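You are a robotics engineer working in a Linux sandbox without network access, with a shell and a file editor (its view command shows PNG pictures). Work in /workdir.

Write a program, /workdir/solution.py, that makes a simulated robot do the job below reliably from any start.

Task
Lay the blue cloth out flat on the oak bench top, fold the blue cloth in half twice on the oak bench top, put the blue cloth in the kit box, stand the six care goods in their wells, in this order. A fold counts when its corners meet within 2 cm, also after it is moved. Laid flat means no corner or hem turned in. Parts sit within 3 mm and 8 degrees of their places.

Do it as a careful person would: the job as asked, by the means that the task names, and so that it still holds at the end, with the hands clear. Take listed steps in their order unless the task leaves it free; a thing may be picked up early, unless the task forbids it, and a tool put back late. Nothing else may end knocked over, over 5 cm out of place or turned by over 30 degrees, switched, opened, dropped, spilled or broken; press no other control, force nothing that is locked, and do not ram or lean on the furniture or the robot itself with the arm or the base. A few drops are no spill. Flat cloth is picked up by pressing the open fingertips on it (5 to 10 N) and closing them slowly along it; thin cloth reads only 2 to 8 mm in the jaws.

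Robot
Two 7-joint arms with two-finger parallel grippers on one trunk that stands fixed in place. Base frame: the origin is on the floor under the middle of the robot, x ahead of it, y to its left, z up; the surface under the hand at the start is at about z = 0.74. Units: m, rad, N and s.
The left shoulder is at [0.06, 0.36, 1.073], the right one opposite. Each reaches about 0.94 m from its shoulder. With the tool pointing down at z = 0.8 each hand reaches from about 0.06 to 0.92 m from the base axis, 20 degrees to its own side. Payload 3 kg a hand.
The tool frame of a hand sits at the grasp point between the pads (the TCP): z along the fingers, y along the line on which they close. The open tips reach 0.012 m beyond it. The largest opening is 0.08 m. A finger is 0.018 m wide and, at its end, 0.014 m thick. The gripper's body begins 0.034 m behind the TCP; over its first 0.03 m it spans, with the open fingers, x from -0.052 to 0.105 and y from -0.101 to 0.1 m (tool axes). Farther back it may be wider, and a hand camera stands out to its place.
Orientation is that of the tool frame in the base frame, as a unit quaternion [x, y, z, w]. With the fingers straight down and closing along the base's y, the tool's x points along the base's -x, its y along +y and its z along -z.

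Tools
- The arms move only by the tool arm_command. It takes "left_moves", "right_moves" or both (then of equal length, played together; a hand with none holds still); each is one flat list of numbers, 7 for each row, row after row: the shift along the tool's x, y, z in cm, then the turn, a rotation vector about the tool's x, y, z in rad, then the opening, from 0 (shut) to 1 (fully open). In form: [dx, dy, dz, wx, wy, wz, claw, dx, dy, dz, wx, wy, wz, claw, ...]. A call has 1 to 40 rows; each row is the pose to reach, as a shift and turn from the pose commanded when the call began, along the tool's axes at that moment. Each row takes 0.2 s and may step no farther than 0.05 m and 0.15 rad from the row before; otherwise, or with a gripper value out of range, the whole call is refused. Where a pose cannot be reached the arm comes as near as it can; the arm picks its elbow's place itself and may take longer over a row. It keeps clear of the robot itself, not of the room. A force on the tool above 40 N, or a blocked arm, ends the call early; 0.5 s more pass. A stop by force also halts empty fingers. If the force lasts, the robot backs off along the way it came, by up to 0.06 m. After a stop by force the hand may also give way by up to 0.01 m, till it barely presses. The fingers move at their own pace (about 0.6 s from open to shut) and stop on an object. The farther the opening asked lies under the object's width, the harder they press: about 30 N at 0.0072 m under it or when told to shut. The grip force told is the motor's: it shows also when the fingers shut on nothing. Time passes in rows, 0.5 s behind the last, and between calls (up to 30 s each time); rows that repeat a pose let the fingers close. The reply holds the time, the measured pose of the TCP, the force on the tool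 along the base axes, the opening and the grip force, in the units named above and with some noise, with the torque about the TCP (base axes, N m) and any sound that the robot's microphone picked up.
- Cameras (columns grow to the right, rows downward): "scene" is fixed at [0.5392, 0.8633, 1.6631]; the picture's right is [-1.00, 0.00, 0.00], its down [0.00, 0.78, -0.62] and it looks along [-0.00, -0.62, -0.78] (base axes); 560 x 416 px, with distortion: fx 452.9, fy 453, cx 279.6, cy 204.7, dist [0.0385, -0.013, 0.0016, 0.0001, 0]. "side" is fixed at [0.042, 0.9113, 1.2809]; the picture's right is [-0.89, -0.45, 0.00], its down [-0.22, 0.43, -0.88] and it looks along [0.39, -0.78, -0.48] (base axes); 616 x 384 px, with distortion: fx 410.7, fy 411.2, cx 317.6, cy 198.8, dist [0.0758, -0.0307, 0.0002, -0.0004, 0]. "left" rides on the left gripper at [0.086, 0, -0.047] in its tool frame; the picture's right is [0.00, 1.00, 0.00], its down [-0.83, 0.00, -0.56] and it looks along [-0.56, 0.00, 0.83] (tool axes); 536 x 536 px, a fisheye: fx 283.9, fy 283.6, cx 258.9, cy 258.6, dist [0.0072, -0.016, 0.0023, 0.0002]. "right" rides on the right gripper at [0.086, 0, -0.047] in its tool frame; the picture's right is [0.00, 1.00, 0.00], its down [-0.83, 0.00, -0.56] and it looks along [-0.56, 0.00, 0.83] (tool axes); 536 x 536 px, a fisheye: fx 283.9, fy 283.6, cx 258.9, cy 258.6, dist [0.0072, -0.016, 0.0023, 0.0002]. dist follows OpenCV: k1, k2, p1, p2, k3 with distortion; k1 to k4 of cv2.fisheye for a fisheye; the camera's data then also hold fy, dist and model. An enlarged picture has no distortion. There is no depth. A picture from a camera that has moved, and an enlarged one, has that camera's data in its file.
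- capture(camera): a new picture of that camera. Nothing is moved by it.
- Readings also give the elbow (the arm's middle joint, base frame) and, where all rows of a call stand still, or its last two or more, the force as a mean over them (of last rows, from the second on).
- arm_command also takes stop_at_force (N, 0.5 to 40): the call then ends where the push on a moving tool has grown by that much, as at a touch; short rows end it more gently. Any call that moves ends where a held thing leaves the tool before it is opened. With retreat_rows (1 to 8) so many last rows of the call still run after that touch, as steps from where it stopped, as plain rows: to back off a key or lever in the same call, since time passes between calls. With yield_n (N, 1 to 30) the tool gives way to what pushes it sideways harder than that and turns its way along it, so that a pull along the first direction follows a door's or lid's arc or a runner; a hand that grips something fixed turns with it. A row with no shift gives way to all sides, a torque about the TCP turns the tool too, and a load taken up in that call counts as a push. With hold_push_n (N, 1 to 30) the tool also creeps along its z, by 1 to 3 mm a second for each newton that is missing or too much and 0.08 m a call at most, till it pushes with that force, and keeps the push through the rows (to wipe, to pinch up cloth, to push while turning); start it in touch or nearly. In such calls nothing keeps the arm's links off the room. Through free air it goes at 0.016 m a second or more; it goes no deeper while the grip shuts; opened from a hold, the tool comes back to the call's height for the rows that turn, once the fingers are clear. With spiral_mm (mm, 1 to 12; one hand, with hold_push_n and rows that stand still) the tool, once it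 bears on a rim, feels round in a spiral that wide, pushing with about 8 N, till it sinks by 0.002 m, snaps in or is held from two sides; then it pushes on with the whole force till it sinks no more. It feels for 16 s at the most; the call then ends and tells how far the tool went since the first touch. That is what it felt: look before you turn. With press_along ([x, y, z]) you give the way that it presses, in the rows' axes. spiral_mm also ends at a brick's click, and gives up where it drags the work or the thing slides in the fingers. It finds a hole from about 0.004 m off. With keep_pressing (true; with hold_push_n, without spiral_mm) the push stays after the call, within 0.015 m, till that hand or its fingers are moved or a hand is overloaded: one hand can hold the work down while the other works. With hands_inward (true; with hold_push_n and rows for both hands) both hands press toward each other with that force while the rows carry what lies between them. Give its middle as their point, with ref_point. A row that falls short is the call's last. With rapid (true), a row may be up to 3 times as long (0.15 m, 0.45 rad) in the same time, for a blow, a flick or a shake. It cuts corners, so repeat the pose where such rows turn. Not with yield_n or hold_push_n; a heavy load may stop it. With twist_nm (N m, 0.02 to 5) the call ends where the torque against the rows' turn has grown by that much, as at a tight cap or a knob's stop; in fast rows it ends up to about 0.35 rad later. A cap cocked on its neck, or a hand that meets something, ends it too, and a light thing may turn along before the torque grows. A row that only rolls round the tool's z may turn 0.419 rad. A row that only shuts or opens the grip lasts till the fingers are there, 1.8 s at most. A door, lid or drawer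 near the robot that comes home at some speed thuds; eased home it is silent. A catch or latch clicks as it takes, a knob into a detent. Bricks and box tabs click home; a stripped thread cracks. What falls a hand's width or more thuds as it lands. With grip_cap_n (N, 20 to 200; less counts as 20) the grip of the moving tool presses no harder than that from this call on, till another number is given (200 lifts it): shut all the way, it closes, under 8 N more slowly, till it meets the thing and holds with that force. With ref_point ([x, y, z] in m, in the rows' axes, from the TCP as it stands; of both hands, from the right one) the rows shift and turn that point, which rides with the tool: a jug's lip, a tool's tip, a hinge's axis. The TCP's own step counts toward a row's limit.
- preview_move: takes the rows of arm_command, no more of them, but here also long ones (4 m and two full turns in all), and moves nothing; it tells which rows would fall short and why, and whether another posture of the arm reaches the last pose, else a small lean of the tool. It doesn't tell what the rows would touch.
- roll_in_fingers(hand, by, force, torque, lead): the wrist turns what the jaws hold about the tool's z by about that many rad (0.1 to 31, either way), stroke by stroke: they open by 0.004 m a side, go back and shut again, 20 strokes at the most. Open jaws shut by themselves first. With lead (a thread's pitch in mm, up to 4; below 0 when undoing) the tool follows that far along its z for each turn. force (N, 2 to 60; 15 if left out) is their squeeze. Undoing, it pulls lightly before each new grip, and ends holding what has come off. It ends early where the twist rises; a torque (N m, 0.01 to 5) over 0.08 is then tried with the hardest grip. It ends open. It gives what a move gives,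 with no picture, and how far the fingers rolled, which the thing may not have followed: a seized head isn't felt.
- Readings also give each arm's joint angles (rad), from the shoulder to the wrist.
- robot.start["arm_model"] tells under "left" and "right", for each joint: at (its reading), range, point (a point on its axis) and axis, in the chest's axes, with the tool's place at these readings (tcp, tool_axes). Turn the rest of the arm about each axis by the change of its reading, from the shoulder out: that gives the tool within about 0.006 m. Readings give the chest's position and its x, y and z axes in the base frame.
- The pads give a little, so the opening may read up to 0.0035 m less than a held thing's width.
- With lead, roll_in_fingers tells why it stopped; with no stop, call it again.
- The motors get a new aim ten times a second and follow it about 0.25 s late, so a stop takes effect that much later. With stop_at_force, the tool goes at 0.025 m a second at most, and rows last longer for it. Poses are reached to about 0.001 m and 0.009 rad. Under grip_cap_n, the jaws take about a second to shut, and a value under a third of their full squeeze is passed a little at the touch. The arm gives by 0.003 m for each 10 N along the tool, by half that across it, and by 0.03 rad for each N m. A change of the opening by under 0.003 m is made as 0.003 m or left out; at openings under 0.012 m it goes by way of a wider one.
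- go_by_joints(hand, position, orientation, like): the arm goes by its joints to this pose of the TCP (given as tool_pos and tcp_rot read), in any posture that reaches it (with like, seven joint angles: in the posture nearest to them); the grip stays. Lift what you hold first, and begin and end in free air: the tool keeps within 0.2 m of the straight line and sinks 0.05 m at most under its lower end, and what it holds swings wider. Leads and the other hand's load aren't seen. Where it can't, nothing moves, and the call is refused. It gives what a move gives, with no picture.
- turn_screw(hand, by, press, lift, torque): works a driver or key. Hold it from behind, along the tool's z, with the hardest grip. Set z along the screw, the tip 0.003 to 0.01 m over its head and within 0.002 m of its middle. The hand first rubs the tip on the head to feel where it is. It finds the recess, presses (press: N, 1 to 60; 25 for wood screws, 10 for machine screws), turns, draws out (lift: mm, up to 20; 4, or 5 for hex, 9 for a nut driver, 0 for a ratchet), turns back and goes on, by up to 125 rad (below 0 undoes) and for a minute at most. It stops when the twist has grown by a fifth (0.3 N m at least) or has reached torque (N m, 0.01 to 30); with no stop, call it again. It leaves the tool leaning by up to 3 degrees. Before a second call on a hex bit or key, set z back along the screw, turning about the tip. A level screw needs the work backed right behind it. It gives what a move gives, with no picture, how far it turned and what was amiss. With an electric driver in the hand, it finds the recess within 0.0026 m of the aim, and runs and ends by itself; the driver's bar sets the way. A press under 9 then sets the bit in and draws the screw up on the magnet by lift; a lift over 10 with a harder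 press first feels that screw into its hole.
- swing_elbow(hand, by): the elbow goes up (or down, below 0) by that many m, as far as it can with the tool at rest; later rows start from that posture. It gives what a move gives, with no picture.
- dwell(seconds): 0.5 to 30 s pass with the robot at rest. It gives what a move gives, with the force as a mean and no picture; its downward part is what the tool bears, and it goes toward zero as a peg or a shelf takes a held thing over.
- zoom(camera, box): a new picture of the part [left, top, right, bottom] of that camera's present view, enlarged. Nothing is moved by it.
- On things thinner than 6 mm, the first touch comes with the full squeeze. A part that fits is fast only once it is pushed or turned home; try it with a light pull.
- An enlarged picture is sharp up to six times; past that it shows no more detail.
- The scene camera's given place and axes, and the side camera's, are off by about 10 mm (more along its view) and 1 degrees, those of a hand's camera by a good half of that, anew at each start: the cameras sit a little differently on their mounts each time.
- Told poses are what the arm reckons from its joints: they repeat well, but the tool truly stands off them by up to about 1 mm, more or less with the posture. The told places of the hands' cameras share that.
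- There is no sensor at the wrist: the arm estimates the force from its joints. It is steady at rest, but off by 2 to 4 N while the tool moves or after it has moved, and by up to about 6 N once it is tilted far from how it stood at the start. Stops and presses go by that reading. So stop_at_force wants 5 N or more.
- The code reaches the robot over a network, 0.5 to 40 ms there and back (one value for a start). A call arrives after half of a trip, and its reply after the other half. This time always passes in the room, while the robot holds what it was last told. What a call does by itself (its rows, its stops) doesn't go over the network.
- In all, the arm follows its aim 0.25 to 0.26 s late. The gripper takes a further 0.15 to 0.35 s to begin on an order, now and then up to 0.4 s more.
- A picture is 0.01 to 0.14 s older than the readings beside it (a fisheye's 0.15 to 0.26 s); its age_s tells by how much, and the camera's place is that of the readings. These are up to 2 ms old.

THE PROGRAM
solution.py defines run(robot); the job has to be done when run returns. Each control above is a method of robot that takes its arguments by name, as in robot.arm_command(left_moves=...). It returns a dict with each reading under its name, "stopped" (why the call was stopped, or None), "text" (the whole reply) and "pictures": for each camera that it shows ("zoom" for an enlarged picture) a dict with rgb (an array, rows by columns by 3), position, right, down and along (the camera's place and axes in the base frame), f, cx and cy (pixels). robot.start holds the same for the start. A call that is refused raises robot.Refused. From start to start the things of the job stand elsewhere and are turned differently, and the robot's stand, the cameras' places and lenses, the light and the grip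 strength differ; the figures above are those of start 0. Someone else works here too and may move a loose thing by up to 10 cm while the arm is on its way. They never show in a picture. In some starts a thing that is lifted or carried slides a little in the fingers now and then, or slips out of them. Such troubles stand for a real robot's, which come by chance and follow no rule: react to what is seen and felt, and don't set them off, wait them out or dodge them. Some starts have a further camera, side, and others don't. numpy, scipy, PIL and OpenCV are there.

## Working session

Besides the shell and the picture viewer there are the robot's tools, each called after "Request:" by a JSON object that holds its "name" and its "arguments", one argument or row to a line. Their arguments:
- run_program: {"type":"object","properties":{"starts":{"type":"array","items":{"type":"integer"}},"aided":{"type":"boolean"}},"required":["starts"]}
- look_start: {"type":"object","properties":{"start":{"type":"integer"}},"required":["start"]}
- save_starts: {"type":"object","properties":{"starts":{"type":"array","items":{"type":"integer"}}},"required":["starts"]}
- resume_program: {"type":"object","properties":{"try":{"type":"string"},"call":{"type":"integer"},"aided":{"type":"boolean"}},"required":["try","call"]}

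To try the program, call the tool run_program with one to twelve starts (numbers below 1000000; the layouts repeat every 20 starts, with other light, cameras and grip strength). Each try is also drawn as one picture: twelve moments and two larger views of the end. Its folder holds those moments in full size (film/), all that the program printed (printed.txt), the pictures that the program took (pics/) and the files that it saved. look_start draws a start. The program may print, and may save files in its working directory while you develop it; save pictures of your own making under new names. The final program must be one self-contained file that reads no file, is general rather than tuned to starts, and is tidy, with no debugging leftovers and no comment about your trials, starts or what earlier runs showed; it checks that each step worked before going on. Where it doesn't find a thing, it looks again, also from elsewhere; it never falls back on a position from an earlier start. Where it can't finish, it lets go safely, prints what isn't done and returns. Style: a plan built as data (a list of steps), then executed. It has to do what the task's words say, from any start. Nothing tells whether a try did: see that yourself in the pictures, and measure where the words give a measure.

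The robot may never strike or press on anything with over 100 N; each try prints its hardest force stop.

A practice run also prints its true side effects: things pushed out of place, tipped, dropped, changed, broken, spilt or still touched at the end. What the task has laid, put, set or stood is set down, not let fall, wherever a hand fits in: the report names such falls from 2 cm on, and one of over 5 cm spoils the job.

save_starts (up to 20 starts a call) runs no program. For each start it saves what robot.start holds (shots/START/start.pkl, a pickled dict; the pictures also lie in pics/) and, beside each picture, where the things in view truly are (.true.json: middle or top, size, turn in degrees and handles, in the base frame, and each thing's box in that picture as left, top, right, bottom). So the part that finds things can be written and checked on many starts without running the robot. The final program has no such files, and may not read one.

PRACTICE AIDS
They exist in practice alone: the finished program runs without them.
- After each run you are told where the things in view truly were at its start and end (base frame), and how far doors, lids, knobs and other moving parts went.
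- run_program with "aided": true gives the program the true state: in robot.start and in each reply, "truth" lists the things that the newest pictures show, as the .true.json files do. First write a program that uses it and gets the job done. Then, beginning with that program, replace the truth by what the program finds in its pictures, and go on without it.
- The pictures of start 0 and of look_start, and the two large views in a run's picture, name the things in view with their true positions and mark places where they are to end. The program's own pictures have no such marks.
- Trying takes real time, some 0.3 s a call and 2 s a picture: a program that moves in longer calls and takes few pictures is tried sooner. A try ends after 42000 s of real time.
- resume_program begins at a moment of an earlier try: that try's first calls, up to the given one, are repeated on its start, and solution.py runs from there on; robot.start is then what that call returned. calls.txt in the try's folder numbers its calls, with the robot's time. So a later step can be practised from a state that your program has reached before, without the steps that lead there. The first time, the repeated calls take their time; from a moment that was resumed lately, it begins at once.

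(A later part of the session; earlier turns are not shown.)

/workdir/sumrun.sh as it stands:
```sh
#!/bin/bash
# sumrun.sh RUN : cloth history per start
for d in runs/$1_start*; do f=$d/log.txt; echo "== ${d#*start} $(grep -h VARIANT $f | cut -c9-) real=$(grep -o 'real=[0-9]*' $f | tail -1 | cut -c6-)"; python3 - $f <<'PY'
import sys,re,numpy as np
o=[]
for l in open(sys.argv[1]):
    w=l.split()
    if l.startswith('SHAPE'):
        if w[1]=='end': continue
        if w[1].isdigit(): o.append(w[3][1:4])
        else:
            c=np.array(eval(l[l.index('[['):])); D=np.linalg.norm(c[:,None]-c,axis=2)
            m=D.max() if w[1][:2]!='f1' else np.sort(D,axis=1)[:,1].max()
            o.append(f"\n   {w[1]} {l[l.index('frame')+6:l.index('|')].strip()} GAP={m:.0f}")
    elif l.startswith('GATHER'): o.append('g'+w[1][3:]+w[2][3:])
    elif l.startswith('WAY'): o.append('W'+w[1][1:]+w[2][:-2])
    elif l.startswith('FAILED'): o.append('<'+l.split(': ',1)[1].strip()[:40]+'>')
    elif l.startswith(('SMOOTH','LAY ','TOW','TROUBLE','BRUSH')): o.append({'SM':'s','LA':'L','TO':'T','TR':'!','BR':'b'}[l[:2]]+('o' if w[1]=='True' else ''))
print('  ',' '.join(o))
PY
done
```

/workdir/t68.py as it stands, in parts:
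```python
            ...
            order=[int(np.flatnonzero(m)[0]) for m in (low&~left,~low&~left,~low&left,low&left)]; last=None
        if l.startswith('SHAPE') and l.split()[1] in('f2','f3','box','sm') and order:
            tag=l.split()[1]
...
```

Request:
{"name": "run_program", "arguments": {
  "starts": [160,161,162,163,164,165,166,167,168,171,174,177],
  "aided": true
}}

```text
start 160: the program ran to its end; ended at 1264 s after 602 calls; force stops 0; side effects: none; picture: runs/123_start160/film.png
truly, at the start (base frame, m): blue cloth middle [0.616, 0.327, 0.76], its own corners [[0.531, 0.369, 0.746], [0.606, 0.312, 0.741], [0.586, 0.267, 0.743], [0.659, 0.414, 0.741]], 24% lying open; oak bench top top [0.69, -0.04, 0.74], turned -90.0 degrees; kit box top [0.6, -0.218, 0.744], turned -90.0 degrees; teal wash bottle middle [0.465, -0.134, 0.775], turned -50.0 degrees; yellow wax stick middle [0.522, -0.01, 0.768], turned 143.0 degrees; pink polish jar middle [0.406, -0.254, 0.761], turned -122.0 degrees; red dusting brush middle [0.379, -0.425, 0.768], turned 6.0 degrees; green silk reel middle [0.481, -0.507, 0.763], turned 149.0 degrees; purple pearl vial middle [0.374, -0.196, 0.765], turned 101.0 degrees; navy kit box middle [0.6, -0.27, 0.753], turned -90.0 degrees
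truly, at the end (base frame, m): blue cloth middle [0.599, -0.215, 0.749], its own corners [[0.671, -0.153, 0.749], [0.663, -0.152, 0.752], [0.672, -0.146, 0.745], [0.668, -0.148, 0.75]], 25% lying open; oak bench top top [0.69, -0.04, 0.74], turned -90.0 degrees; kit box top [0.6, -0.218, 0.744], turned -90.0 degrees; teal wash bottle middle [0.761, -0.378, 0.775], turned -80.0 degrees; yellow wax stick middle [0.611, -0.488, 0.768], turned 93.0 degrees; pink polish jar middle [0.406, -0.254, 0.761], turned -122.0 degrees; red dusting brush middle [0.379, -0.425, 0.768], turned 6.0 degrees; green silk reel middle [0.481, -0.507, 0.763], turned 149.0 degrees; purple pearl vial middle [0.374, -0.196, 0.765], turned 101.0 degrees; navy kit box middle [0.6, -0.27, 0.753], turned -90.0 degrees
could not smooth the folded cloth: the quarters do not lie on each other
while spreading the cloth: the cloth is not in the fingers

start 161: the program ran to its end; ended at 1182 s after 549 calls; force stops 1, the hardest at 42 N; side effects: none; picture: runs/123_start161/film.png
truly, at the start (base frame, m): blue cloth middle [0.677, 0.165, 0.76], its own corners [[0.602, 0.235, 0.744], [0.647, 0.173, 0.743], [0.642, 0.098, 0.772], [0.762, 0.228, 0.741]], 25% lying open; oak bench top top [0.74, -0.14, 0.74], turned -90.0 degrees; kit box top [0.65, -0.318, 0.744], turned -90.0 degrees; teal wash bottle middle [0.498, -0.26, 0.775], turned -16.0 degrees; yellow wax stick middle [0.443, -0.365, 0.768], turned 30.0 degrees; pink polish jar middle [0.594, -0.109, 0.761], turned 7.0 degrees; red dusting brush middle [0.512, -0.447, 0.768], turned 33.0 degrees; green silk reel middle [0.418, -0.279, 0.763], turned 161.0 degrees; purple pearl vial middle [0.568, -0.182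, 0.765], turned 167.0 degrees; navy kit box middle [0.65, -0.37, 0.753], turned -90.0 degrees
truly, at the end (base frame, m): blue cloth middle [0.569, 0.09, 0.742], its own corners [[0.703, 0.238, 0.75], [0.431, 0.223, 0.741], [0.436, -0.062, 0.747], [0.702, -0.024, 0.749]], 93% lying open; oak bench top top [0.74, -0.14, 0.74], turned -90.0 degrees; kit box top [0.65, -0.318, 0.744], turned -90.0 degrees; teal wash bottle middle [0.498, -0.26, 0.775], turned -16.0 degrees; yellow wax stick middle [0.443, -0.365, 0.768], turned 30.0 degrees; pink polish jar middle [0.51, -0.558, 0.761], turned -43.0 degrees; red dusting brush middle [0.512, -0.447, 0.768], turned 33.0 degrees; green silk reel middle [0.418, -0.279, 0.763], turned 161.0 degrees; purple pearl vial middle [0.631, -0.589, 0.765], turned 151.0 degrees; navy kit box middle [0.65, -0.37, 0.753], turned -90.0 degrees
could not smooth the folded cloth: the quarters do not lie on each other

start 162: the program ran to its end; ended at 1245 s after 590 calls; force stops 0; side effects: none; picture: runs/123_start162/film.png
truly, at the start (base frame, m): blue cloth middle [0.53, 0.279, 0.759], its own corners [[0.459, 0.334, 0.76], [0.521, 0.277, 0.74], [0.5, 0.222, 0.742], [0.576, 0.364, 0.741]], 26% lying open; oak bench top top [0.59, -0.09, 0.74], turned -90.0 degrees; kit box top [0.5, -0.268, 0.744], turned -90.0 degrees; teal wash bottle middle [0.283, -0.321, 0.775], turned 44.0 degrees; yellow wax stick middle [0.377, -0.058, 0.768], turned -34.0 degrees; pink polish jar middle [0.299, -0.205, 0.761], turned 108.0 degrees; red dusting brush middle [0.355, -0.404, 0.768], turned 11.0 degrees; green silk reel middle [0.36, -0.578, 0.763], turned 87.0 degrees; purple pearl vial middle [0.33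, -0.513, 0.765], turned -81.0 degrees; navy kit box middle [0.5, -0.32, 0.753], turned -90.0 degrees
truly, at the end (base frame, m): blue cloth middle [0.594, 0.06, 0.749], its own corners [[0.617, -0.026, 0.741], [0.677, 0.102, 0.757], [0.479, 0.122, 0.748], [0.691, 0.075, 0.764]], 26% lying open; oak bench top top [0.59, -0.09, 0.74], turned -90.0 degrees; kit box top [0.5, -0.268, 0.744], turned -90.0 degrees; teal wash bottle middle [0.283, -0.321, 0.775], turned 44.0 degrees; yellow wax stick middle [0.51, -0.539, 0.768], turned -98.0 degrees; pink polish jar middle [0.299, -0.205, 0.761], turned 108.0 degrees; red dusting brush middle [0.355, -0.404, 0.768], turned 11.0 degrees; green silk reel middle [0.36, -0.578, 0.763], turned 87.0 degrees; purple pearl vial middle [0.33, -0.513, 0.765], turned -81.0 degrees; navy kit box middle [0.5, -0.32, 0.753], turned -90.0 degrees; orange seed bead jar middle [0.87, 0.41, 0.782], turned -99.0 degrees; green seed bead jar middle [0.885, 0.32, 0.782], turned -90.0 degrees; purple seed bead jar middle [0.875, 0.23, 0.782], turned -81.0 degrees

start 163: the program ran to its end; ended at 1182 s after 561 calls; force stops 0; side effects: none; picture: runs/123_start163/film.png
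truly, at the start (base frame, m): blue cloth middle [0.567, 0.358, 0.76], its own corners [[0.463, 0.354, 0.749], [0.539, 0.319, 0.743], [0.6, 0.264, 0.757], [0.611, 0.438, 0.741]], 25% lying open; oak bench top top [0.69, 0.01, 0.74], turned -90.0 degrees; kit box top [0.6, -0.168, 0.744], turned -90.0 degrees; teal wash bottle middle [0.383, -0.354, 0.775], turned 135.0 degrees; yellow wax stick middle [0.533, -0.441, 0.768], turned 7.0 degrees; pink polish jar middle [0.516, 0.053, 0.761], turned -88.0 degrees; red dusting brush middle [0.371, -0.238, 0.768], turned -4.0 degrees; green silk reel middle [0.455, -0.263, 0.763], turned 111.0 degrees; purple pearl vial middle [0.404, -0.305, 0.765], turned -14.0 degrees; navy kit box middle [0.6, -0.22, 0.753], turned -90.0 degrees; purple seed bead jar middle [0.975, 0.33, 0.782], turned -81.0 degrees; green seed bead jar middle [0.985, 0.42, 0.782], turned -90.0 degrees
truly, at the end (base frame, m): blue cloth middle [0.49, 0.132, 0.746], its own corners [[0.606, 0.16, 0.741], [0.423, 0.018, 0.745], [0.607, 0.1, 0.75], [0.441, 0.282, 0.741]], 44% lying open; oak bench top top [0.69, 0.01, 0.74], turned -90.0 degrees; kit box top [0.6, -0.168, 0.744], turned -90.0 degrees; teal wash bottle middle [0.383, -0.354, 0.775], turned 135.0 degrees; yellow wax stick middle [0.533, -0.441, 0.768], turned 7.0 degrees; pink polish jar middle [0.65, -0.442, 0.761], turned -138.0 degrees; red dusting brush middle [0.371, -0.238, 0.768], turned -4.0 degrees; green silk reel middle [0.455, -0.263, 0.763], turned 111.0 degrees; purple pearl vial middle [0.404, -0.305, 0.765], turned -14.0 degrees; navy kit box middle [0.6, -0.22, 0.753], turned -90.0 degrees

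start 164: the program ran to its end; ended at 1322 s after 620 calls; force stops 0; side effects: none; picture: runs/123_start164/film.png
truly, at the start (base frame, m): blue cloth middle [0.604, 0.157, 0.759], its own corners [[0.535, 0.229, 0.755], [0.58, 0.163, 0.741], [0.575, 0.091, 0.745], [0.69, 0.21, 0.741]], 29% lying open; oak bench top top [0.74, -0.09, 0.74], turned -90.0 degrees; kit box top [0.65, -0.268, 0.744], turned -90.0 degrees; teal wash bottle middle [0.471, -0.191, 0.775], turned -63.0 degrees; yellow wax stick middle [0.48, -0.312, 0.768], turned 83.0 degrees; pink polish jar middle [0.446, -0.111, 0.761], turned -118.0 degrees; red dusting brush middle [0.457, -0.486, 0.768], turned 1.0 degrees; green silk reel middle [0.466, -0.379, 0.763], turned -96.0 degrees; purple pearl vial middle [0.526, -0.042, 0.765], turned 79.0 degrees; navy kit box middle [0.65, -0.32, 0.753], turned -90.0 degrees
truly, at the end (base frame, m): blue cloth middle [0.649, -0.264, 0.749], its own corners [[0.718, -0.192, 0.749], [0.714, -0.197, 0.748], [0.713, -0.196, 0.747], [0.716, -0.194, 0.758]], 26% lying open; oak bench top top [0.74, -0.09, 0.74], turned -90.0 degrees; kit box top [0.65, -0.268, 0.744], turned -90.0 degrees; teal wash bottle middle [0.471, -0.191, 0.775], turned -63.0 degrees; yellow wax stick middle [0.48, -0.312, 0.768], turned 83.0 degrees; pink polish jar middle [0.592, -0.54, 0.761], turned 168.0 degrees; red dusting brush middle [0.457, -0.486, 0.768], turned 1.0 degrees; green silk reel middle [0.466, -0.379, 0.763], turned -96.0 degrees; purple pearl vial middle [0.72, -0.54, 0.765], turned 30.0 degrees; navy kit box middle [0.65, -0.32, 0.753], turned -90.0 degrees

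start 165: the program ran to its end; ended at 1111 s after 528 calls; force stops 1, the hardest at 56 N; side effects: none; picture: runs/123_start165/film.png
truly, at the start (base frame, m): blue cloth middle [0.547, 0.423, 0.757], its own corners [[0.471, 0.487, 0.746], [0.535, 0.417, 0.74], [0.527, 0.293, 0.741], [0.634, 0.504, 0.741]], 32% lying open; oak bench top top [0.64, 0.06, 0.74], turned -90.0 degrees; kit box top [0.55, -0.118, 0.744], turned -90.0 degrees; teal wash bottle middle [0.33, -0.33, 0.775], turned 81.0 degrees; yellow wax stick middle [0.417, -0.362, 0.768], turned 157.0 degrees; pink polish jar middle [0.388, -0.159, 0.761], turned -132.0 degrees; red dusting brush middle [0.49, -0.428, 0.768], turned 26.0 degrees; green silk reel middle [0.33, -0.229, 0.763], turned 24.0 degrees; purple pearl vial middle [0.412, 0.035, 0.765], turned -66.0 degrees; navy kit box middle [0.55, -0.17, 0.753], turned -90.0 degrees
truly, at the end (base frame, m): blue cloth middle [0.618, 0.174, 0.742], its own corners [[0.692, 0.05, 0.763], [0.725, 0.298, 0.76], [0.492, 0.32, 0.749], [0.505, 0.067, 0.741]], 84% lying open; oak bench top top [0.64, 0.06, 0.74], turned -90.0 degrees; kit box top [0.55, -0.118, 0.744], turned -90.0 degrees; teal wash bottle middle [0.33, -0.33, 0.775], turned 81.0 degrees; yellow wax stick middle [0.417, -0.362, 0.768], turned 157.0 degrees; pink polish jar middle [0.388, -0.159, 0.761], turned -132.0 degrees; red dusting brush middle [0.49, -0.428, 0.768], turned 26.0 degrees; green silk reel middle [0.33, -0.229, 0.763], turned 24.0 degrees; purple pearl vial middle [0.6, -0.391, 0.765], turned -117.0 degrees; navy kit box middle [0.55, -0.17, 0.753], turned -90.0 degrees; purple seed bead jar middle [0.925, 0.38, 0.782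], turned -81.0 degrees
while spreading the cloth: the left hand fell short
while spreading the cloth: the left hand fell short

start 166: the program ran to its end; ended at 1005 s after 423 calls; force stops 0; side effects: none; picture: runs/123_start166/film.png
truly, at the start (base frame, m): blue cloth middle [0.457, 0.238, 0.761], its own corners [[0.374, 0.268, 0.753], [0.447, 0.235, 0.741], [0.422, 0.182, 0.741], [0.501, 0.336, 0.741]], 24% lying open; oak bench top top [0.59, -0.09, 0.74], turned -90.0 degrees; kit box top [0.5, -0.268, 0.744], turned -90.0 degrees; teal wash bottle middle [0.408, -0.503, 0.775], turned -80.0 degrees; yellow wax stick middle [0.364, -0.231, 0.768], turned 68.0 degrees; pink polish jar middle [0.374, -0.119, 0.761], turned 7.0 degrees; red dusting brush middle [0.303, -0.413, 0.768], turned -24.0 degrees; green silk reel middle [0.36, -0.288, 0.763], turned 93.0 degrees; purple pearl vial middle [0.29, -0.494, 0.765], turned -11.0 degrees; navy kit box middle [0.5, -0.32, 0.753], turned -90.0 degrees
truly, at the end (base frame, m): blue cloth middle [0.551, 0.073, 0.753], its own corners [[0.65, 0.071, 0.741], [0.546, 0.059, 0.741], [0.504, 0.116, 0.744], [0.586, 0.101, 0.741]], 30% lying open; oak bench top top [0.59, -0.09, 0.74], turned -90.0 degrees; kit box top [0.5, -0.268, 0.744], turned -90.0 degrees; teal wash bottle middle [0.408, -0.503, 0.775], turned -80.0 degrees; yellow wax stick middle [0.364, -0.231, 0.768], turned 68.0 degrees; pink polish jar middle [0.52, -0.539, 0.761], turned -17.0 degrees; red dusting brush middle [0.303, -0.413, 0.768], turned -24.0 degrees; green silk reel middle [0.36, -0.288, 0.763], turned 93.0 degrees; purple pearl vial middle [0.29, -0.494, 0.765], turned -11.0 degrees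; navy kit box middle [0.5, -0.32, 0.753], turned -90.0 degrees; orange seed bead jar middle [0.87, 0.41, 0.782], turned -99.0 degrees; green seed bead jar middle [0.885, 0.32, 0.782], turned -90.0 degrees; purple seed bead jar middle [0.875, 0.23, 0.782], turned -81.0 degrees
could not smooth the folded cloth: the quarters do not lie on each other
while spreading the cloth: the cloth is not in the fingers

start 167: the program ran to its end; ended at 1129 s after 505 calls; force stops 4, the hardest at 55 N; side effects: none; picture: runs/123_start167/film.png
truly, at the start (base frame, m): blue cloth middle [0.534, 0.315, 0.757], its own corners [[0.43, 0.328, 0.745], [0.517, 0.304, 0.741], [0.589, 0.198, 0.742], [0.58, 0.395, 0.741]], 30% lying open; oak bench top top [0.59, -0.09, 0.74], turned -90.0 degrees; kit box top [0.5, -0.268, 0.744], turned -90.0 degrees; teal wash bottle middle [0.292, -0.108, 0.775], turned 39.0 degrees; yellow wax stick middle [0.282, -0.403, 0.768], turned 43.0 degrees; pink polish jar middle [0.32, -0.32, 0.761], turned 63.0 degrees; red dusting brush middle [0.402, -0.496, 0.768], turned 13.0 degrees; green silk reel middle [0.301, -0.252, 0.763], turned 32.0 degrees; purple pearl vial middle [0.361, -0.07, 0.765], turned -60.0 degrees; navy kit box middle [0.5, -0.32, 0.753], turned -90.0 degrees
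truly, at the end (base frame, m): blue cloth middle [0.588, 0.102, 0.748], its own corners [[0.67, 0.061, 0.754], [0.536, 0.07, 0.764], [0.677, 0.125, 0.761], [0.667, 0.147, 0.743]], 38% lying open; oak bench top top [0.59, -0.09, 0.74], turned -90.0 degrees; kit box top [0.5, -0.268, 0.744], turned -90.0 degrees; teal wash bottle middle [0.671, -0.421, 0.775], turned -13.0 degrees; yellow wax stick middle [0.282, -0.403, 0.768], turned 43.0 degrees; pink polish jar middle [0.32, -0.32, 0.761], turned 63.0 degrees; red dusting brush middle [0.402, -0.496, 0.768], turned 13.0 degrees; green silk reel middle [0.301, -0.252, 0.763], turned 32.0 degrees; purple pearl vial middle [0.501, -0.54, 0.765], turned -152.0 degrees; navy kit box middle [0.5, -0.32, 0.753], turned -90.0 degrees; orange seed bead jar middle [0.87, 0.41, 0.782], turned -99.0 degrees; green seed bead jar middle [0.885, 0.32, 0.782], turned -90.0 degrees; purple seed bead jar middle [0.875, 0.23, 0.782], turned -81.0 degrees
while spreading the cloth: stopped on the way: stopped in row 3 (left hand): the force on the tool passed its limit at 55 N (the readings are from after the stop); the commanded pose is now the measured one
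while spreading the cloth: the cloth is not in the fingers
while spreading the cloth: the cloth is not in the fingers
while spreading the cloth: the cloth is not in the fingers

start 168: the program ran to its end; ended at 1366 s after 683 calls; force stops 0; side effects: none; picture: runs/123_start168/film.png
truly, at the start (base frame, m): blue cloth middle [0.451, 0.435, 0.758], its own corners [[0.351, 0.44, 0.751], [0.434, 0.422, 0.741], [0.473, 0.364, 0.755], [0.446, 0.542, 0.741]], 29% lying open; oak bench top top [0.54, 0.06, 0.74], turned -90.0 degrees; kit box top [0.45, -0.118, 0.744], turned -90.0 degrees; teal wash bottle middle [0.269, 0.069, 0.775], turned 47.0 degrees; yellow wax stick middle [0.306, -0.005, 0.768], turned -146.0 degrees; pink polish jar middle [0.29, -0.191, 0.761], turned 88.0 degrees; red dusting brush middle [0.396, -0.369, 0.768], turned 3.0 degrees; green silk reel middle [0.315, -0.313, 0.763], turned 177.0 degrees; purple pearl vial middle [0.255, -0.276, 0.765], turned 146.0 degrees; navy kit box middle [0.45, -0.17, 0.753], turned -90.0 degrees
truly, at the end (base frame, m): blue cloth middle [0.452, -0.116, 0.75], its own corners [[0.51, -0.034, 0.75], [0.516, -0.049, 0.747], [0.513, -0.043, 0.748], [0.515, -0.05, 0.756]], 24% lying open; oak bench top top [0.54, 0.06, 0.74], turned -90.0 degrees; kit box top [0.45, -0.118, 0.744], turned -90.0 degrees; teal wash bottle middle [0.618, -0.268, 0.775], turned -8.0 degrees; yellow wax stick middle [0.508, -0.389, 0.768], turned 132.0 degrees; pink polish jar middle [0.29, -0.191, 0.761], turned 88.0 degrees; red dusting brush middle [0.396, -0.369, 0.768], turned 3.0 degrees; green silk reel middle [0.315, -0.313, 0.763], turned 177.0 degrees; purple pearl vial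 middle [0.255, -0.276, 0.765], turned 146.0 degrees; navy kit box middle [0.45, -0.17, 0.753], turned -90.0 degrees; purple seed bead jar middle [0.825, 0.38, 0.782], turned -81.0 degrees; green seed bead jar middle [0.835, 0.47, 0.782], turned -90.0 degrees; orange seed bead jar middle [0.82, 0.56, 0.782], turned -99.0 degrees
while spreading the cloth: the hands cannot both reach the cloth
while spreading the cloth: the hands cannot both reach the cloth

start 171: the program ran to its end; ended at 1135 s after 523 calls; force stops 2, the hardest at 40 N; side effects: none; picture: runs/123_start171/film.png
truly, at the start (base frame, m): blue cloth middle [0.533, 0.17, 0.757], its own corners [[0.439, 0.212, 0.746], [0.51, 0.169, 0.742], [0.549, 0.03, 0.742], [0.609, 0.223, 0.741]], 31% lying open; oak bench top top [0.64, -0.14, 0.74], turned -90.0 degrees; kit box top [0.55, -0.318, 0.744], turned -90.0 degrees; teal wash bottle middle [0.34, -0.265, 0.775], turned -128.0 degrees; yellow wax stick middle [0.327, -0.552, 0.768], turned -123.0 degrees; pink polish jar middle [0.409, -0.449, 0.761], turned 142.0 degrees; red dusting brush middle [0.374, -0.387, 0.768], turned -31.0 degrees; green silk reel middle [0.375, -0.648, 0.763], turned -165.0 degrees; purple pearl vial middle [0.455, -0.073, 0.765], turned -166.0 degrees; navy kit box middle [0.55, -0.37, 0.753], turned -90.0 degrees
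truly, at the end (base frame, m): blue cloth middle [0.67, 0.089, 0.745], its own corners [[0.681, 0.196, 0.741], [0.696, -0.057, 0.741], [0.712, -0.047, 0.741], [0.676, 0.195, 0.741]], 40% lying open; oak bench top top [0.64, -0.14, 0.74], turned -90.0 degrees; kit box top [0.55, -0.318, 0.744], turned -90.0 degrees; teal wash bottle middle [0.34, -0.265, 0.775], turned -128.0 degrees; yellow wax stick middle [0.327, -0.552, 0.768], turned -123.0 degrees; pink polish jar middle [0.409, -0.449, 0.761], turned 142.0 degrees; red dusting brush middle [0.374, -0.387, 0.768], turned -31.0 degrees; green silk reel middle [0.375, -0.648, 0.763], turned -165.0 degrees; purple pearl vial middle [0.49, -0.589, 0.765], turned 130.0 degrees; navy kit box middle [0.55, -0.37, 0.753], turned -90.0 degrees; orange seed bead jar middle [0.92, 0.36, 0.782], turned -99.0 degrees
while spreading the cloth: the cloth is not in the fingers

start 174: the program ran to its end; ended at 1211 s after 594 calls; force stops 0; side effects: none; picture: runs/123_start174/film.png
truly, at the start (base frame, m): blue cloth middle [0.588, 0.299, 0.759], its own corners [[0.49, 0.338, 0.746], [0.573, 0.29, 0.741], [0.641, 0.175, 0.773], [0.635, 0.4, 0.741]], 31% lying open; oak bench top top [0.69, -0.09, 0.74], turned -90.0 degrees; kit box top [0.6, -0.268, 0.744], turned -90.0 degrees; teal wash bottle middle [0.427, -0.377, 0.775], turned -166.0 degrees; yellow wax stick middle [0.442, -0.305, 0.768], turned 26.0 degrees; pink polish jar middle [0.447, -0.185, 0.761], turned -3.0 degrees; red dusting brush middle [0.449, -0.51, 0.768], turned 3.0 degrees; green silk reel middle [0.375, -0.416, 0.763], turned 30.0 degrees; purple pearl vial middle [0.505, -0.043, 0.765], turned 12.0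 degrees; navy kit box middle [0.6, -0.32, 0.753], turned -90.0 degrees
truly, at the end (base frame, m): blue cloth middle [0.512, 0.087, 0.748], its own corners [[0.406, -0.043, 0.746], [0.462, 0.227, 0.759], [0.446, 0.138, 0.752], [0.632, 0.043, 0.752]], 53% lying open; oak bench top top [0.69, -0.09, 0.74], turned -90.0 degrees; kit box top [0.6, -0.268, 0.744], turned -90.0 degrees; teal wash bottle middle [0.427, -0.377, 0.775], turned -166.0 degrees; yellow wax stick middle [0.442, -0.305, 0.768], turned 26.0 degrees; pink polish jar middle [0.447, -0.185, 0.761], turned -3.0 degrees; red dusting brush middle [0.449, -0.51, 0.768], turned 3.0 degrees; green silk reel middle [0.375, -0.416, 0.763], turned 30.0 degrees; purple pearl vial middle [0.563, -0.541, 0.765], turned -42.0 degrees; navy kit box middle [0.6, -0.32, 0.753], turned -90.0 degrees
could not smooth the folded cloth: the quarters do not lie on each other

start 177: the program ran to its end; ended at 1182 s after 562 calls; force stops 0; side effects: none; picture: runs/123_start177/film.png
truly, at the start (base frame, m): blue cloth middle [0.541, 0.432, 0.757], its own corners [[0.441, 0.451, 0.766], [0.514, 0.42, 0.742], [0.547, 0.33, 0.755], [0.595, 0.526, 0.741]], 27% lying open; oak bench top top [0.64, 0.06, 0.74], turned -90.0 degrees; kit box top [0.55, -0.118, 0.744], turned -90.0 degrees; teal wash bottle middle [0.382, -0.184, 0.775], turned -36.0 degrees; yellow wax stick middle [0.518, -0.381, 0.768], turned 64.0 degrees; pink polish jar middle [0.429, 0.098, 0.761], turned 82.0 degrees; red dusting brush middle [0.475, -0.379, 0.768], turned -8.0 degrees; green silk reel middle [0.386, -0.44, 0.763], turned -28.0 degrees; purple pearl vial middle [0.439, -0.375, 0.765], turned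 109.0 degrees; navy kit box middle [0.55, -0.17, 0.753], turned -90.0 degrees
truly, at the end (base frame, m): blue cloth middle [0.579, 0.125, 0.75], its own corners [[0.721, 0.231, 0.744], [0.634, 0.127, 0.741], [0.442, 0.124, 0.749], [0.448, 0.203, 0.741]], 50% lying open; oak bench top top [0.64, 0.06, 0.74], turned -90.0 degrees; kit box top [0.55, -0.118, 0.744], turned -90.0 degrees; teal wash bottle middle [0.382, -0.184, 0.775], turned -36.0 degrees; yellow wax stick middle [0.518, -0.381, 0.768], turned 64.0 degrees; pink polish jar middle [0.406, 0.173, 0.761], turned 97.0 degrees; red dusting brush middle [0.475, -0.379, 0.768], turned -8.0 degrees; green silk reel middle [0.386, -0.44, 0.763], turned -28.0 degrees; purple pearl vial middle [0.439, -0.375, 0.765], turned 109.0 degrees; navy kit box middle [0.55, -0.17, 0.753], turned -90.0 degrees; purple seed bead jar middle [0.925, 0.38, 0.782], turned -81.0 degrees
could not get the pink polish jar out of the cloth's way: the pink polish jar was not where it had been seen
could not get the pink polish jar out of the cloth's way: the right hand fell short
could not get the pink polish jar out of the cloth's way: the right hand fell short
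could not get the pink polish jar out of the cloth's way: the right hand fell short
could not get the pink polish jar out of the cloth's way: the right hand fell short
while spreading the cloth: the right hand fell short
while spreading the cloth: the left hand fell short
while spreading the cloth: the left hand fell short
```

```bash
cd /workdir; ./sumrun.sh 123 | cut -c1-300; sed -i "s/in('f2','f3','box','sm')/in('f2','f3','box','sm','bxb','bxc')/" t68.py; python3 t68.py 123 | grep -v " sm " | grep -v " f2 "; grep -h BOXSTROKE runs/123_*/log.txt | tr '\n' ';'
```

```text
== 160 limit=58,loop=1,strokes=((0.011,0),(0.011,0)) real=3715
   .23 T .20 L .27 L .59 L .76 L .83 b .83 L .94 s .92 s .96 s .94 s .96 Lo .77 b .79 L .88 s .87 s .96 s .94 s .96 Lo .81 L .96 s .97 s .97 W1 
   f1 [142 292] miss 6 GAP=13 
   f2 [145 153] miss 13 GAP=18 
   sm [145 154] miss 11 GAP=17 <the quarters do not lie on each other> .25 L .32 L ! .31 L .81 L .83 L .81 Lo .52 L .78 L .90 b .93 b .92 Lo .82 L .95 b .96 s .96 s .97 W-1 
   f1 [145 295] miss 5 GAP=18 
   f2 [144 146] miss 5 GAP=10 
   sm [143 145] miss 4 GAP=9 
   f3 [145 146] miss 5 GAP=10 
   box [144 147] miss 8 GAP=12 .24 
   bxb [145 148] miss 7 GAP=12 .24 
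   bxc [144 148] miss 8 GAP=13
== 161 limit=58,loop=1,strokes=((0.011,0),(0.011,0)) real=3551
   .25 L .54 L .87 L .84 L .91 Lo .76 b .78 L .90 s .84 L .87 b .88 Lo .74 b .80 L .90 b .90 s .96 s .97 W-1 
   f1 [143 294] miss 7 GAP=28 
   f2 [145 153] miss 8 GAP=15 
   sm [145 153] miss 8 GAP=13 <the quarters do not lie on each other> .25 L .28 L .27 L .74 L .46 L .48 L .91 b .93 b .93 L .90 b .95 b .95 L .87 b .96 s .96 s .97 s .97 Lo .76 b .81 L .92 s .90 s .91 s .62 L .89 b .89 Lo .80 b .85 L .93
== 162 limit=58,loop=1,strokes=((0.011,0),(0.011,0)) real=3532
   .24 L .32 L .67 L .94 s .93 s .96 s .96 s .97 Lo .80 L .90 b .90 Lo .80 b .84 L .96 s .96 s .97 W-1 
   f1 [144 295] miss 5 GAP=7 
   f2 [147 149] miss 9 GAP=12 
   sm [147 148] miss 9 GAP=11 
   f3 [147 148] miss 9 GAP=10 
   box [147 150] miss 18 GAP=16 .24 
   bxb [146 149] miss 19 GAP=15 .24 
   bxc [148 150] miss 18 GAP=15 .24 T .31 L .67 L .91 b .91 b .91 Lo .76 L .79 Lo .77 b .80 L .88 b .88 b .90 Lo .75 b .78 b .80 L .86 s .87 b .90 s .90 s .96 W-1 
   f1 [145 296] miss 7 GAP=11 
   f2 [148 151] miss 11 GAP=13 
   sm [148 151] miss 11 GAP=13 
   f3 [148 154] miss 12 GAP=14 
   box [149 151] miss 10 GAP=11 .26 
   bxb [150 152] miss 10 GAP=11 .26 
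   bxc [149 152] miss 11 GAP=11 .26 T .25
== 163 limit=58,loop=1,strokes=((0.01,0),(0.01,0)) real=3573
   .23 L .43 L .80 L .90 b .92 L .94 s .92 s .95 s .97 W1 
   f1 [144 295] miss 11 GAP=21 
   f2 [147 149] miss 6 GAP=21 
   sm [146 149] miss 7 GAP=21 
   f3 [149 150] miss 9 GAP=21 
   box [147 151] miss 6 GAP=16 .26 
   bxb [147 151] miss 5 GAP=17 .26 
   bxc [147 151] miss 5 GAP=16 .26 T .27 L .66 L .87 b .91 s .89 L .93 b .94 Lo .74 L .88 b .94 Lo .78 L .94 s .96 s .97 W-1 
   f1 [144 292] miss 5 GAP=8 
   f2 [146 149] miss 5 GAP=12 
   sm [146 150] miss 5 GAP=12 
   f3 [146 149] miss 5 GAP=12 
   box [148 149] miss 10 GAP=10 .25 
   bxb [148 149] miss 9 GAP=9 .25 
   bxc [148 148] miss 10 GAP=8 .25 T .27 L .53 L .42 L .38 L .44
== 164 limit=58,loop=1,strokes=((0.01,0),(0.01,0)) real=3820
   .29 L .52 L .33 L .46 L .93 b .94 Lo .80 L .75 Lo .64 L .90 b .91 Lo .76 b .81 b .82 L .80 b .81 L .93 s .92 s .93 s .92 Lo .94 L .91 L .87 To .30 L .41 L .75 L .82 b .84 L .79 L .86 b .91 s .93 s .95 s .96 s .96 Lo .70 b .76 L .94 s .93 s .94 s .94 s .94 Lo .79 L .91 s .96 s .97 W-1 
   f1 [144 290] miss 2 GAP=12 
   f2 [147 152] miss 11 GAP=18 
   sm [147 152] miss 11 GAP=18 
   f3 [146 153] miss 11 GAP=18 
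   box [148 150] miss 9 GAP=13 .25 
   bxb [148 149] miss 7 GAP=11 .25 
   bxc [148 150] miss 7 GAP=12
== 165 limit=58,loop=1,strokes=((0.012,0),(0.012,0)) real=3593
   .31 L .45 L .71 L ! .28 L .31 L .83 L .89 b .91 s .91 s .92 s .92 Lo .71 b .66 L .87 s .79 Lo .79 L .83 L .72 Lo .75 b .72 L .95 s .96 s .97 W-1 
   f1 [144 292] miss 5 GAP=11 
   f2 [147 150] miss 7 GAP=13 
   sm [147 150] miss 8 GAP=14 
   f3 [147 150] miss 7 GAP=12 
   box [147 150] miss 11 GAP=7 .25 
   bxb [147 150] miss 10 GAP=7 .25 
   bxc [148 150] miss 10 GAP=7 .25 L .46 L ! .36 L .31 L .65 L .84 L .76 L .76 Lo .75 L .84 L .83
== 166 limit=58,loop=1,strokes=((0.012,0),(0.012,0)) real=3500
   .23 L .65 L .89 b .90 Lo .85 b .87 L .95 s .96 s .98 W1 
   f1 [144 289] miss 4 GAP=10 
   f2 [151 155] miss 15 GAP=19 
   sm [151 156] miss 16 GAP=20 <the quarters do not lie on each other> .26 L .22 L .24 L .26 L .33 L .65 L .72 L .87 s .74 L .82 L .83 L .73 Lo .51 L ! .46 L .66 L .72 L .66 L .70 L .73 L .66 To .29
== 167 limit=58,loop=1,strokes=((0.012,0),(0.012,0)) real=3490
   .28 L .63 L .92 b .94 Lo .73 b .75 L ! .28 L .50 L .60 L .42 To .23 L .63 L .70 L .69 L .74 L .81 L .90 b .92 s .93 L ! .87 L .87 b .90 Lo ! .82 L .88 s .71 L .87 b .89 Lo ! .85 b .88 L .88 b .91 Lo .70 b .72 b .72 L .90 s .92 s .93 s .93 Lo .58 L .86 b .85 To .37
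== 168 limit=58,loop=1,strokes=((0.01,0),(0.01,0)) real=3804
   .29 L .83 b ! .83 L .97 s .97 s .97 W1 
   f1 [143 293] miss 7 GAP=6 
   f2 [146 147] miss 6 GAP=12 
   sm [147 148] miss 6 GAP=12 
   f3 [147 147] miss 6 GAP=11 
   box [148 148] miss 11 GAP=8 .24 
   bxb [148 148] miss 10 GAP=8 .25 
   bxc [148 148] miss 10 GAP=8 .25 T .33 L .46 L .73 L .91 b .93 b .92 Lo .72 b .72 b .77 L .88 s .88 s ! .87 s .87 Lo .95 L .92 s .96 s .97 W-1 
   f1 [144 294] miss 5 GAP=11 
   f2 [146 149] miss 12 GAP=11 
   sm [147 148] miss 13 GAP=10 
   f3 [147 149] miss 12 GAP=9 
   box [143 148] miss 20 GAP=11 .22 
   bxb [144 149] miss 25 GAP=10 .22 
   bxc [144 150] miss 26 GAP=10 .22 T .26 L .36 L .47 L .87 s .90 s .96 s .96 W1 
   f1 [144 293] miss 7 GAP=9 
   f2 [146 150] miss 10 GAP=17 
   sm [146 150] miss 9 GAP=17 
   f3 [144 150] miss 10 GAP=17 
   box [146 149] miss 13 GAP=17 .23 
   bxb [147 149] miss 13 GAP=18 .23 
   bxc [147 150] miss 13 GAP=18
== 171 limit=58,loop=1,strokes=((0.01,0),(0.01,0)) real=3563
   .30 L .42 L .85 b .88 s .88 s .96 W1 
   f1 [144 291] miss 3 GAP=18 
   f2 [149 153] miss 13 GAP=21 
   sm [149 152] miss 13 GAP=21 
   f3 [150 152] miss 12 GAP=21 
   box [150 153] miss 11 GAP=12 .25 
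   bxb [150 154] miss 11 GAP=13 .25 
   bxc [151 155] miss 11 GAP=13 .25 T .20 L .39 L .48 L .68 L .41 L .62 L .71 L ! .66 L .42 L .72 L .90 b .92 b .92 Lo .76 b .80 L .91 s .98 s .98 W1 
   f1 [144 290] miss 3 GAP=6 
   f2 [145 151] miss 11 GAP=13 
   sm [146 151] miss 10 GAP=13 
   f3 [146 154] miss 11 GAP=13 
   box [146 148] miss 10 GAP=5 .24 
   bxb [147 148] miss 10 GAP=5 .24 
   bxc [146 148] miss 9 GAP=6 .24 T .26 L .39
== 174 limit=58,loop=1,strokes=((0.012,0),(0.012,0)) real=3564
   .29 L .68 L .75 L .80 L .97 s .98 s .98 W-1 
   f1 [144 290] miss 12 GAP=11 
   f2 [146 146] miss 9 GAP=13 
   sm [146 146] miss 8 GAP=13 
   f3 [147 149] miss 8 GAP=13 
   box [144 149] miss 15 GAP=11 .23 
   bxb [143 150] miss 12 GAP=11 .23 
   bxc [144 151] miss 20 GAP=12 .23 T .35 L .66 L .94 s .93 s .96 s .95 s .96 Lo .77 L .93 s .90 s .95 s .91 s .94 Lo .78 L .93 b .94 L .91 b .96 Lo .77 L .93 s .92 s .94 s .95 s .95 Lo .72 b .73 L .94 s .93 s .96 s .97 W1 
   f1 [143 292] miss 4 GAP=17 
   f2 [148 153] miss 15 GAP=16 
   sm [148 153] miss 16 GAP=16 <the quarters do not lie on each other> .26 L .30 L .51
== 177 limit=58,loop=1,strokes=((0.011,0),(0.011,0)) real=3571
   <the pink polish jar was not where it had> <the right hand fell short> <the right hand fell short> <the right hand fell short> <the right hand fell short> ! .26 T .27 L .48 L .88 s .97 s .98 W1 
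   f1 [145 290] miss 5 GAP=5 
   f2 [146 149] miss 7 GAP=14 
   sm [147 149] miss 7 GAP=14 
   f3 [147 147] miss 7 GAP=13 
   box [144 149] miss 12 GAP=9 .24 
   bxb [145 151] miss 14 GAP=9 .24 
   bxc [145 149] miss 12 GAP=9 .24 T .37 L .46 L .62 L ! .35 L .48 L .47 L .89 s .75 L ! .37 L .62 L .88 b .92 Lo .69 b .75 L .91 s .93 s .97 s .97 s .97 W-1 
   f1 [142 292] miss 5 GAP=7 
   f2 [145 149] miss 8 GAP=15 
   sm [146 148] miss 9 GAP=13 
   f3 [144 148] miss 8 GAP=14 
   box [143 148] miss 17 GAP=18 .23 
   bxb [144 148] miss 18 GAP=18 .23 
   bxc [144 147] miss 18 GAP=16 .23 T .33 L .49
123_start160 -1 f3   10 [6, -2, 3]      [0, 0, 1]       [4, -1, 9]     
123_start160 -1 box  12 [3, 2, 5]       [0, 7, 4]       [8, 6, 7]      
123_start160 -1 bxb  12 [4, 2, 5]       [1, 7, 4]       [8, 6, 7]      
123_start160 -1 bxc  13 [4, 2, 5]       [1, 7, 4]       [9, 6, 7]      
123_start162 -1 f3   10 [-1, -4, 0]     [-8, -5, 2]     [-3, -4, 9]    
123_start162 -1 box  16 [-1, 0, 0]      [-5, 4, 2]      [1, 10, 12]    
123_start162 -1 bxb  15 [-1, 0, 0]      [-5, 3, 2]      [1, 10, 11]    
123_start162 -1 bxc  15 [-1, 0, 0]      [-5, 3, 2]      [1, 10, 11]    
123_start162 -1 f3   14 [-5, -2, 0]     [-8, -11, 0]    [-6, -10, 7]   
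123_start162 -1 box  11 [-2, 1, 0]      [-1, -6, 0]     [3, -6, 7]     
123_start162 -1 bxb  11 [-2, 1, 0]      [-1, -6, 0]     [3, -7, 6]     
123_start162 -1 bxc  11 [-2, 1, 0]      [-1, -6, 0]     [3, -7, 6]     
123_start163 1 f3   21 [-6, 16, 1]     [-11, -4, 1]    [-7, 0, 6]     
123_start163 1 box  16 [-6, 15, 0]     [-7, 0, 0]      [-2, 1, 6]     
123_start163 1 bxb  17 [-6, 15, 0]     [-8, -1, 0]     [-2, 0, 6]     
123_start163 1 bxc  16 [-6, 15, 0]     [-8, -1, 0]     [-2, 0, 5]     
123_start163 -1 f3   12 [-1, -5, 0]     [-9, -7, 2]     [-8, -4, 6]    
123_start163 -1 box  10 [0, 2, 1]       [-5, 4, 4]      [-1, 3, 9]     
123_start163 -1 bxb   9 [0, 2, 1]       [-5, 3, 3]      [-2, 2, 9]     
123_start163 -1 bxc   8 [0, 2, 1]       [-5, 3, 3]      [-2, 2, 8]     
123_start164 -1 f3   18 [-3, -4, 1]     [-8, -14, 3]    [-8, -10, 12]  
123_start164 -1 box  13 [-1, 1, 1]      [-6, -4, 2]     [-3, 3, 12]    
123_start164 -1 bxb  11 [-1, 1, 1]      [-5, -4, 2]     [-3, 0, 11]    
123_start164 -1 bxc  12 [-1, 1, 1]      [-5, -4, 2]     [-3, -2, 11]   
123_start165 -1 f3   12 [-6, -3, 1]     [-6, -10, 3]    [-7, -8, 4]    
123_start165 -1 box   7 [-3, 1, 2]      [-4, -2, 3]     [-5, -1, 5]    
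123_start165 -1 bxb   6 [-4, 1, 2]      [-4, -2, 3]     [-4, -1, 5]    
123_start165 -1 bxc   6 [-4, 1, 2]      [-4, -2, 3]     [-4, -1, 5]    
123_start168 1 f3   11 [2, -4, 1]      [-8, -8, 0]     [-6, -7, 2]    
123_start168 1 box   8 [0, -2, 1]      [-6, -5, 2]     [-1, -5, 3]    
123_start168 1 bxb   8 [0, -2, 1]      [-6, -5, 2]     [-1, -5, 4]    
123_start168 1 bxc   8 [0, -2, 1]      [-6, -5, 2]     [-1, -5, 4]    
123_start168 -1 f3    9 [3, -4, 1]      [-4, -7, 0]     [0, -4, 8]     
123_start168 -1 box  11 [0, -2, 1]      [1, -6, 1]      [7, -4, 7]     
123_start168 -1 bxb  10 [-1, -2, 1]     [1, -7, 0]      [5, -7, 6]     
123_start168 -1 bxc  10 [0, -2, 1]      [1, -8, 0]      [5, -7, 6]     
123_start168 1 f3   17 [4, -6, -1]     [-12, -1, 1]    [0, -3, 6]     
123_start168 1 box  17 [6, -2, -1]     [-9, 3, 4]      [7, -1, 8]     
123_start168 1 bxb  18 [6, -3, -1]     [-9, 3, 2]      [7, -2, 8]     
123_start168 1 bxc  18 [6, -3, -1]     [-9, 3, 2]      [7, -2, 8]     
123_start171 1 f3   21 [-3, -8, 1]     [-9, -19, 0]    [-8, -17, 1]   
123_start171 1 box  11 [1, 0, 3]       [-4, -9, 1]     [5, -10, 2]    
123_start171 1 bxb  13 [1, 1, 4]       [-4, -9, 2]     [4, -11, 2]    
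123_start171 1 bxc  13 [1, 1, 4]       [-4, -9, 2]     [4, -11, 2]    
123_start171 1 f3   13 [-2, -2, 0]     [-5, -12, 0]    [-4, -9, 2]    
123_start171 1 box   5 [-2, 2, 2]      [-4, -1, 3]     [-1, 0, 5]     
123_start171 1 bxb   5 [-2, 2, 2]      [-4, -1, 3]     [-1, 0, 5]     
123_start171 1 bxc   5 [-2, 2, 2]      [-4, -1, 3]     [0, 0, 5]      
123_start174 -1 f3   13 [-2, 5, 2]      [-11, -2, 3]    [-10, 0, 8]    
123_start174 -1 box  11 [-1, 6, 3]      [-2, 6, 4]      [8, 5, 5]      
123_start174 -1 bxb  11 [-1, 6, 3]      [-2, 6, 4]      [8, 5, 6]      
123_start174 -1 bxc  12 [-1, 6, 3]      [-2, 6, 4]      [8, 5, 7]      
123_start177 1 f3   12 [-2, -5, 0]     [-7, -10, 1]    [-5, -6, 2]    
123_start177 1 box   9 [-1, 0, 1]      [-6, -3, 2]     [-2, 5, 4]     
123_start177 1 bxb   9 [-1, -1, 1]     [-6, -3, 2]     [-2, 5, 4]     
123_start177 1 bxc   9 [-1, -1, 1]     [-6, -3, 2]     [-2, 5, 3]     
123_start177 -1 f3   14 [-6, -4, 0]     [-11, -7, 4]    [-12, -5, 5]   
123_start177 -1 box  18 [-5, 1, 0]      [-5, 5, 6]      [2, 16, 7]     
123_start177 -1 bxb  18 [-5, 1, 0]      [-5, 5, 5]      [2, 16, 6]     
123_start177 -1 bxc  16 [-5, 1, 0]      [-5, 5, 5]      [1, 15, 6]     
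f2 [[-1.0, -2.0, 1.0], [-8.0, -9.0, 2.0], [-5.0, -7.0, 7.0]] [[3.0, 5.0, 1.0], [3.0, 5.0, 2.0], [3.0, 5.0, 4.0]]
sm [[-1.0, 2.0, 1.0], [-0.0, 9.0, 1.0], [-0.0, 7.0, 6.0]] [[3.0, 5.0, 1.0], [9.0, 5.0, 1.0], [6.0, 5.0, 3.0]]
f3 [[-1.0, -2.0, 1.0], [-8.0, -8.0, 1.0], [-5.0, -6.0, 6.0]] [[4.0, 6.0, 1.0], [3.0, 5.0, 1.0], [4.0, 4.0, 3.0]]
box [[-1.0, 2.0, 1.0], [-4.0, -0.0, 3.0], [2.0, 1.0, 7.0]] [[3.0, 4.0, 1.0], [3.0, 5.0, 2.0], [4.0, 6.0, 3.0]]
bxb [[-1.0, 2.0, 1.0], [-4.0, -1.0, 2.0], [2.0, 1.0, 6.0]] [[3.0, 4.0, 2.0], [3.0, 5.0, 1.0], [4.0, 7.0, 2.0]]
bxc [[-1.0, 2.0, 1.0], [-4.0, -1.0, 2.0], [2.0, 1.0, 6.0]] [[3.0, 4.0, 2.0], [3.0, 5.0, 1.0], [4.0, 7.0, 2.0]]
BOXSTROKE 0.06799999999999999 0.011 0;BOXSTROKE 0.072 0.011 0;BOXSTROKE 0.06799999999999999 0.011 0;BOXSTROKE 0.06799999999999999 0.011 0;BOXSTROKE 0.059999999999999984 0.011 0;BOXSTROKE 0.059999999999999984 0.011 0;BOXSTROKE 0.06399999999999999 0.01 0;BOXSTROKE 0.06399999999999999 0.01 0;BOXSTROKE 0.072 0.01 0;BOXSTROKE 0.072 0.01 0;BOXSTROKE 0.06799999999999999 0.01 0;BOXSTROKE 0.06799999999999999 0.01 0;BOXSTROKE 0.06399999999999999 0.012 0;BOXSTROKE 0.06399999999999999 0.012 0;BOXSTROKE 0.059999999999999984 0.01 0;BOXSTROKE 0.059999999999999984 0.01 0;BOXSTROKE 0.08 0.01 0;BOXSTROKE 0.076 0.01 0;BOXSTROKE 0.05599999999999998 0.01 0;BOXSTROKE 0.059999999999999984 0.01 0;BOXSTROKE 0.06399999999999999 0.01 0;BOXSTROKE 0.06799999999999999 0.01 0;BOXSTROKE 0.06799999999999999 0.01 0;BOXSTROKE 0.06799999999999999 0.01 0;BOXSTROKE 0.076 0.012 0;BOXSTROKE 0.076 0.012 0;BOXSTROKE 0.072 0.011 0;BOXSTROKE 0.072 0.011 0;BOXSTROKE 0.072 0.011 0;BOXSTROKE 0.072 0.011 0;
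```

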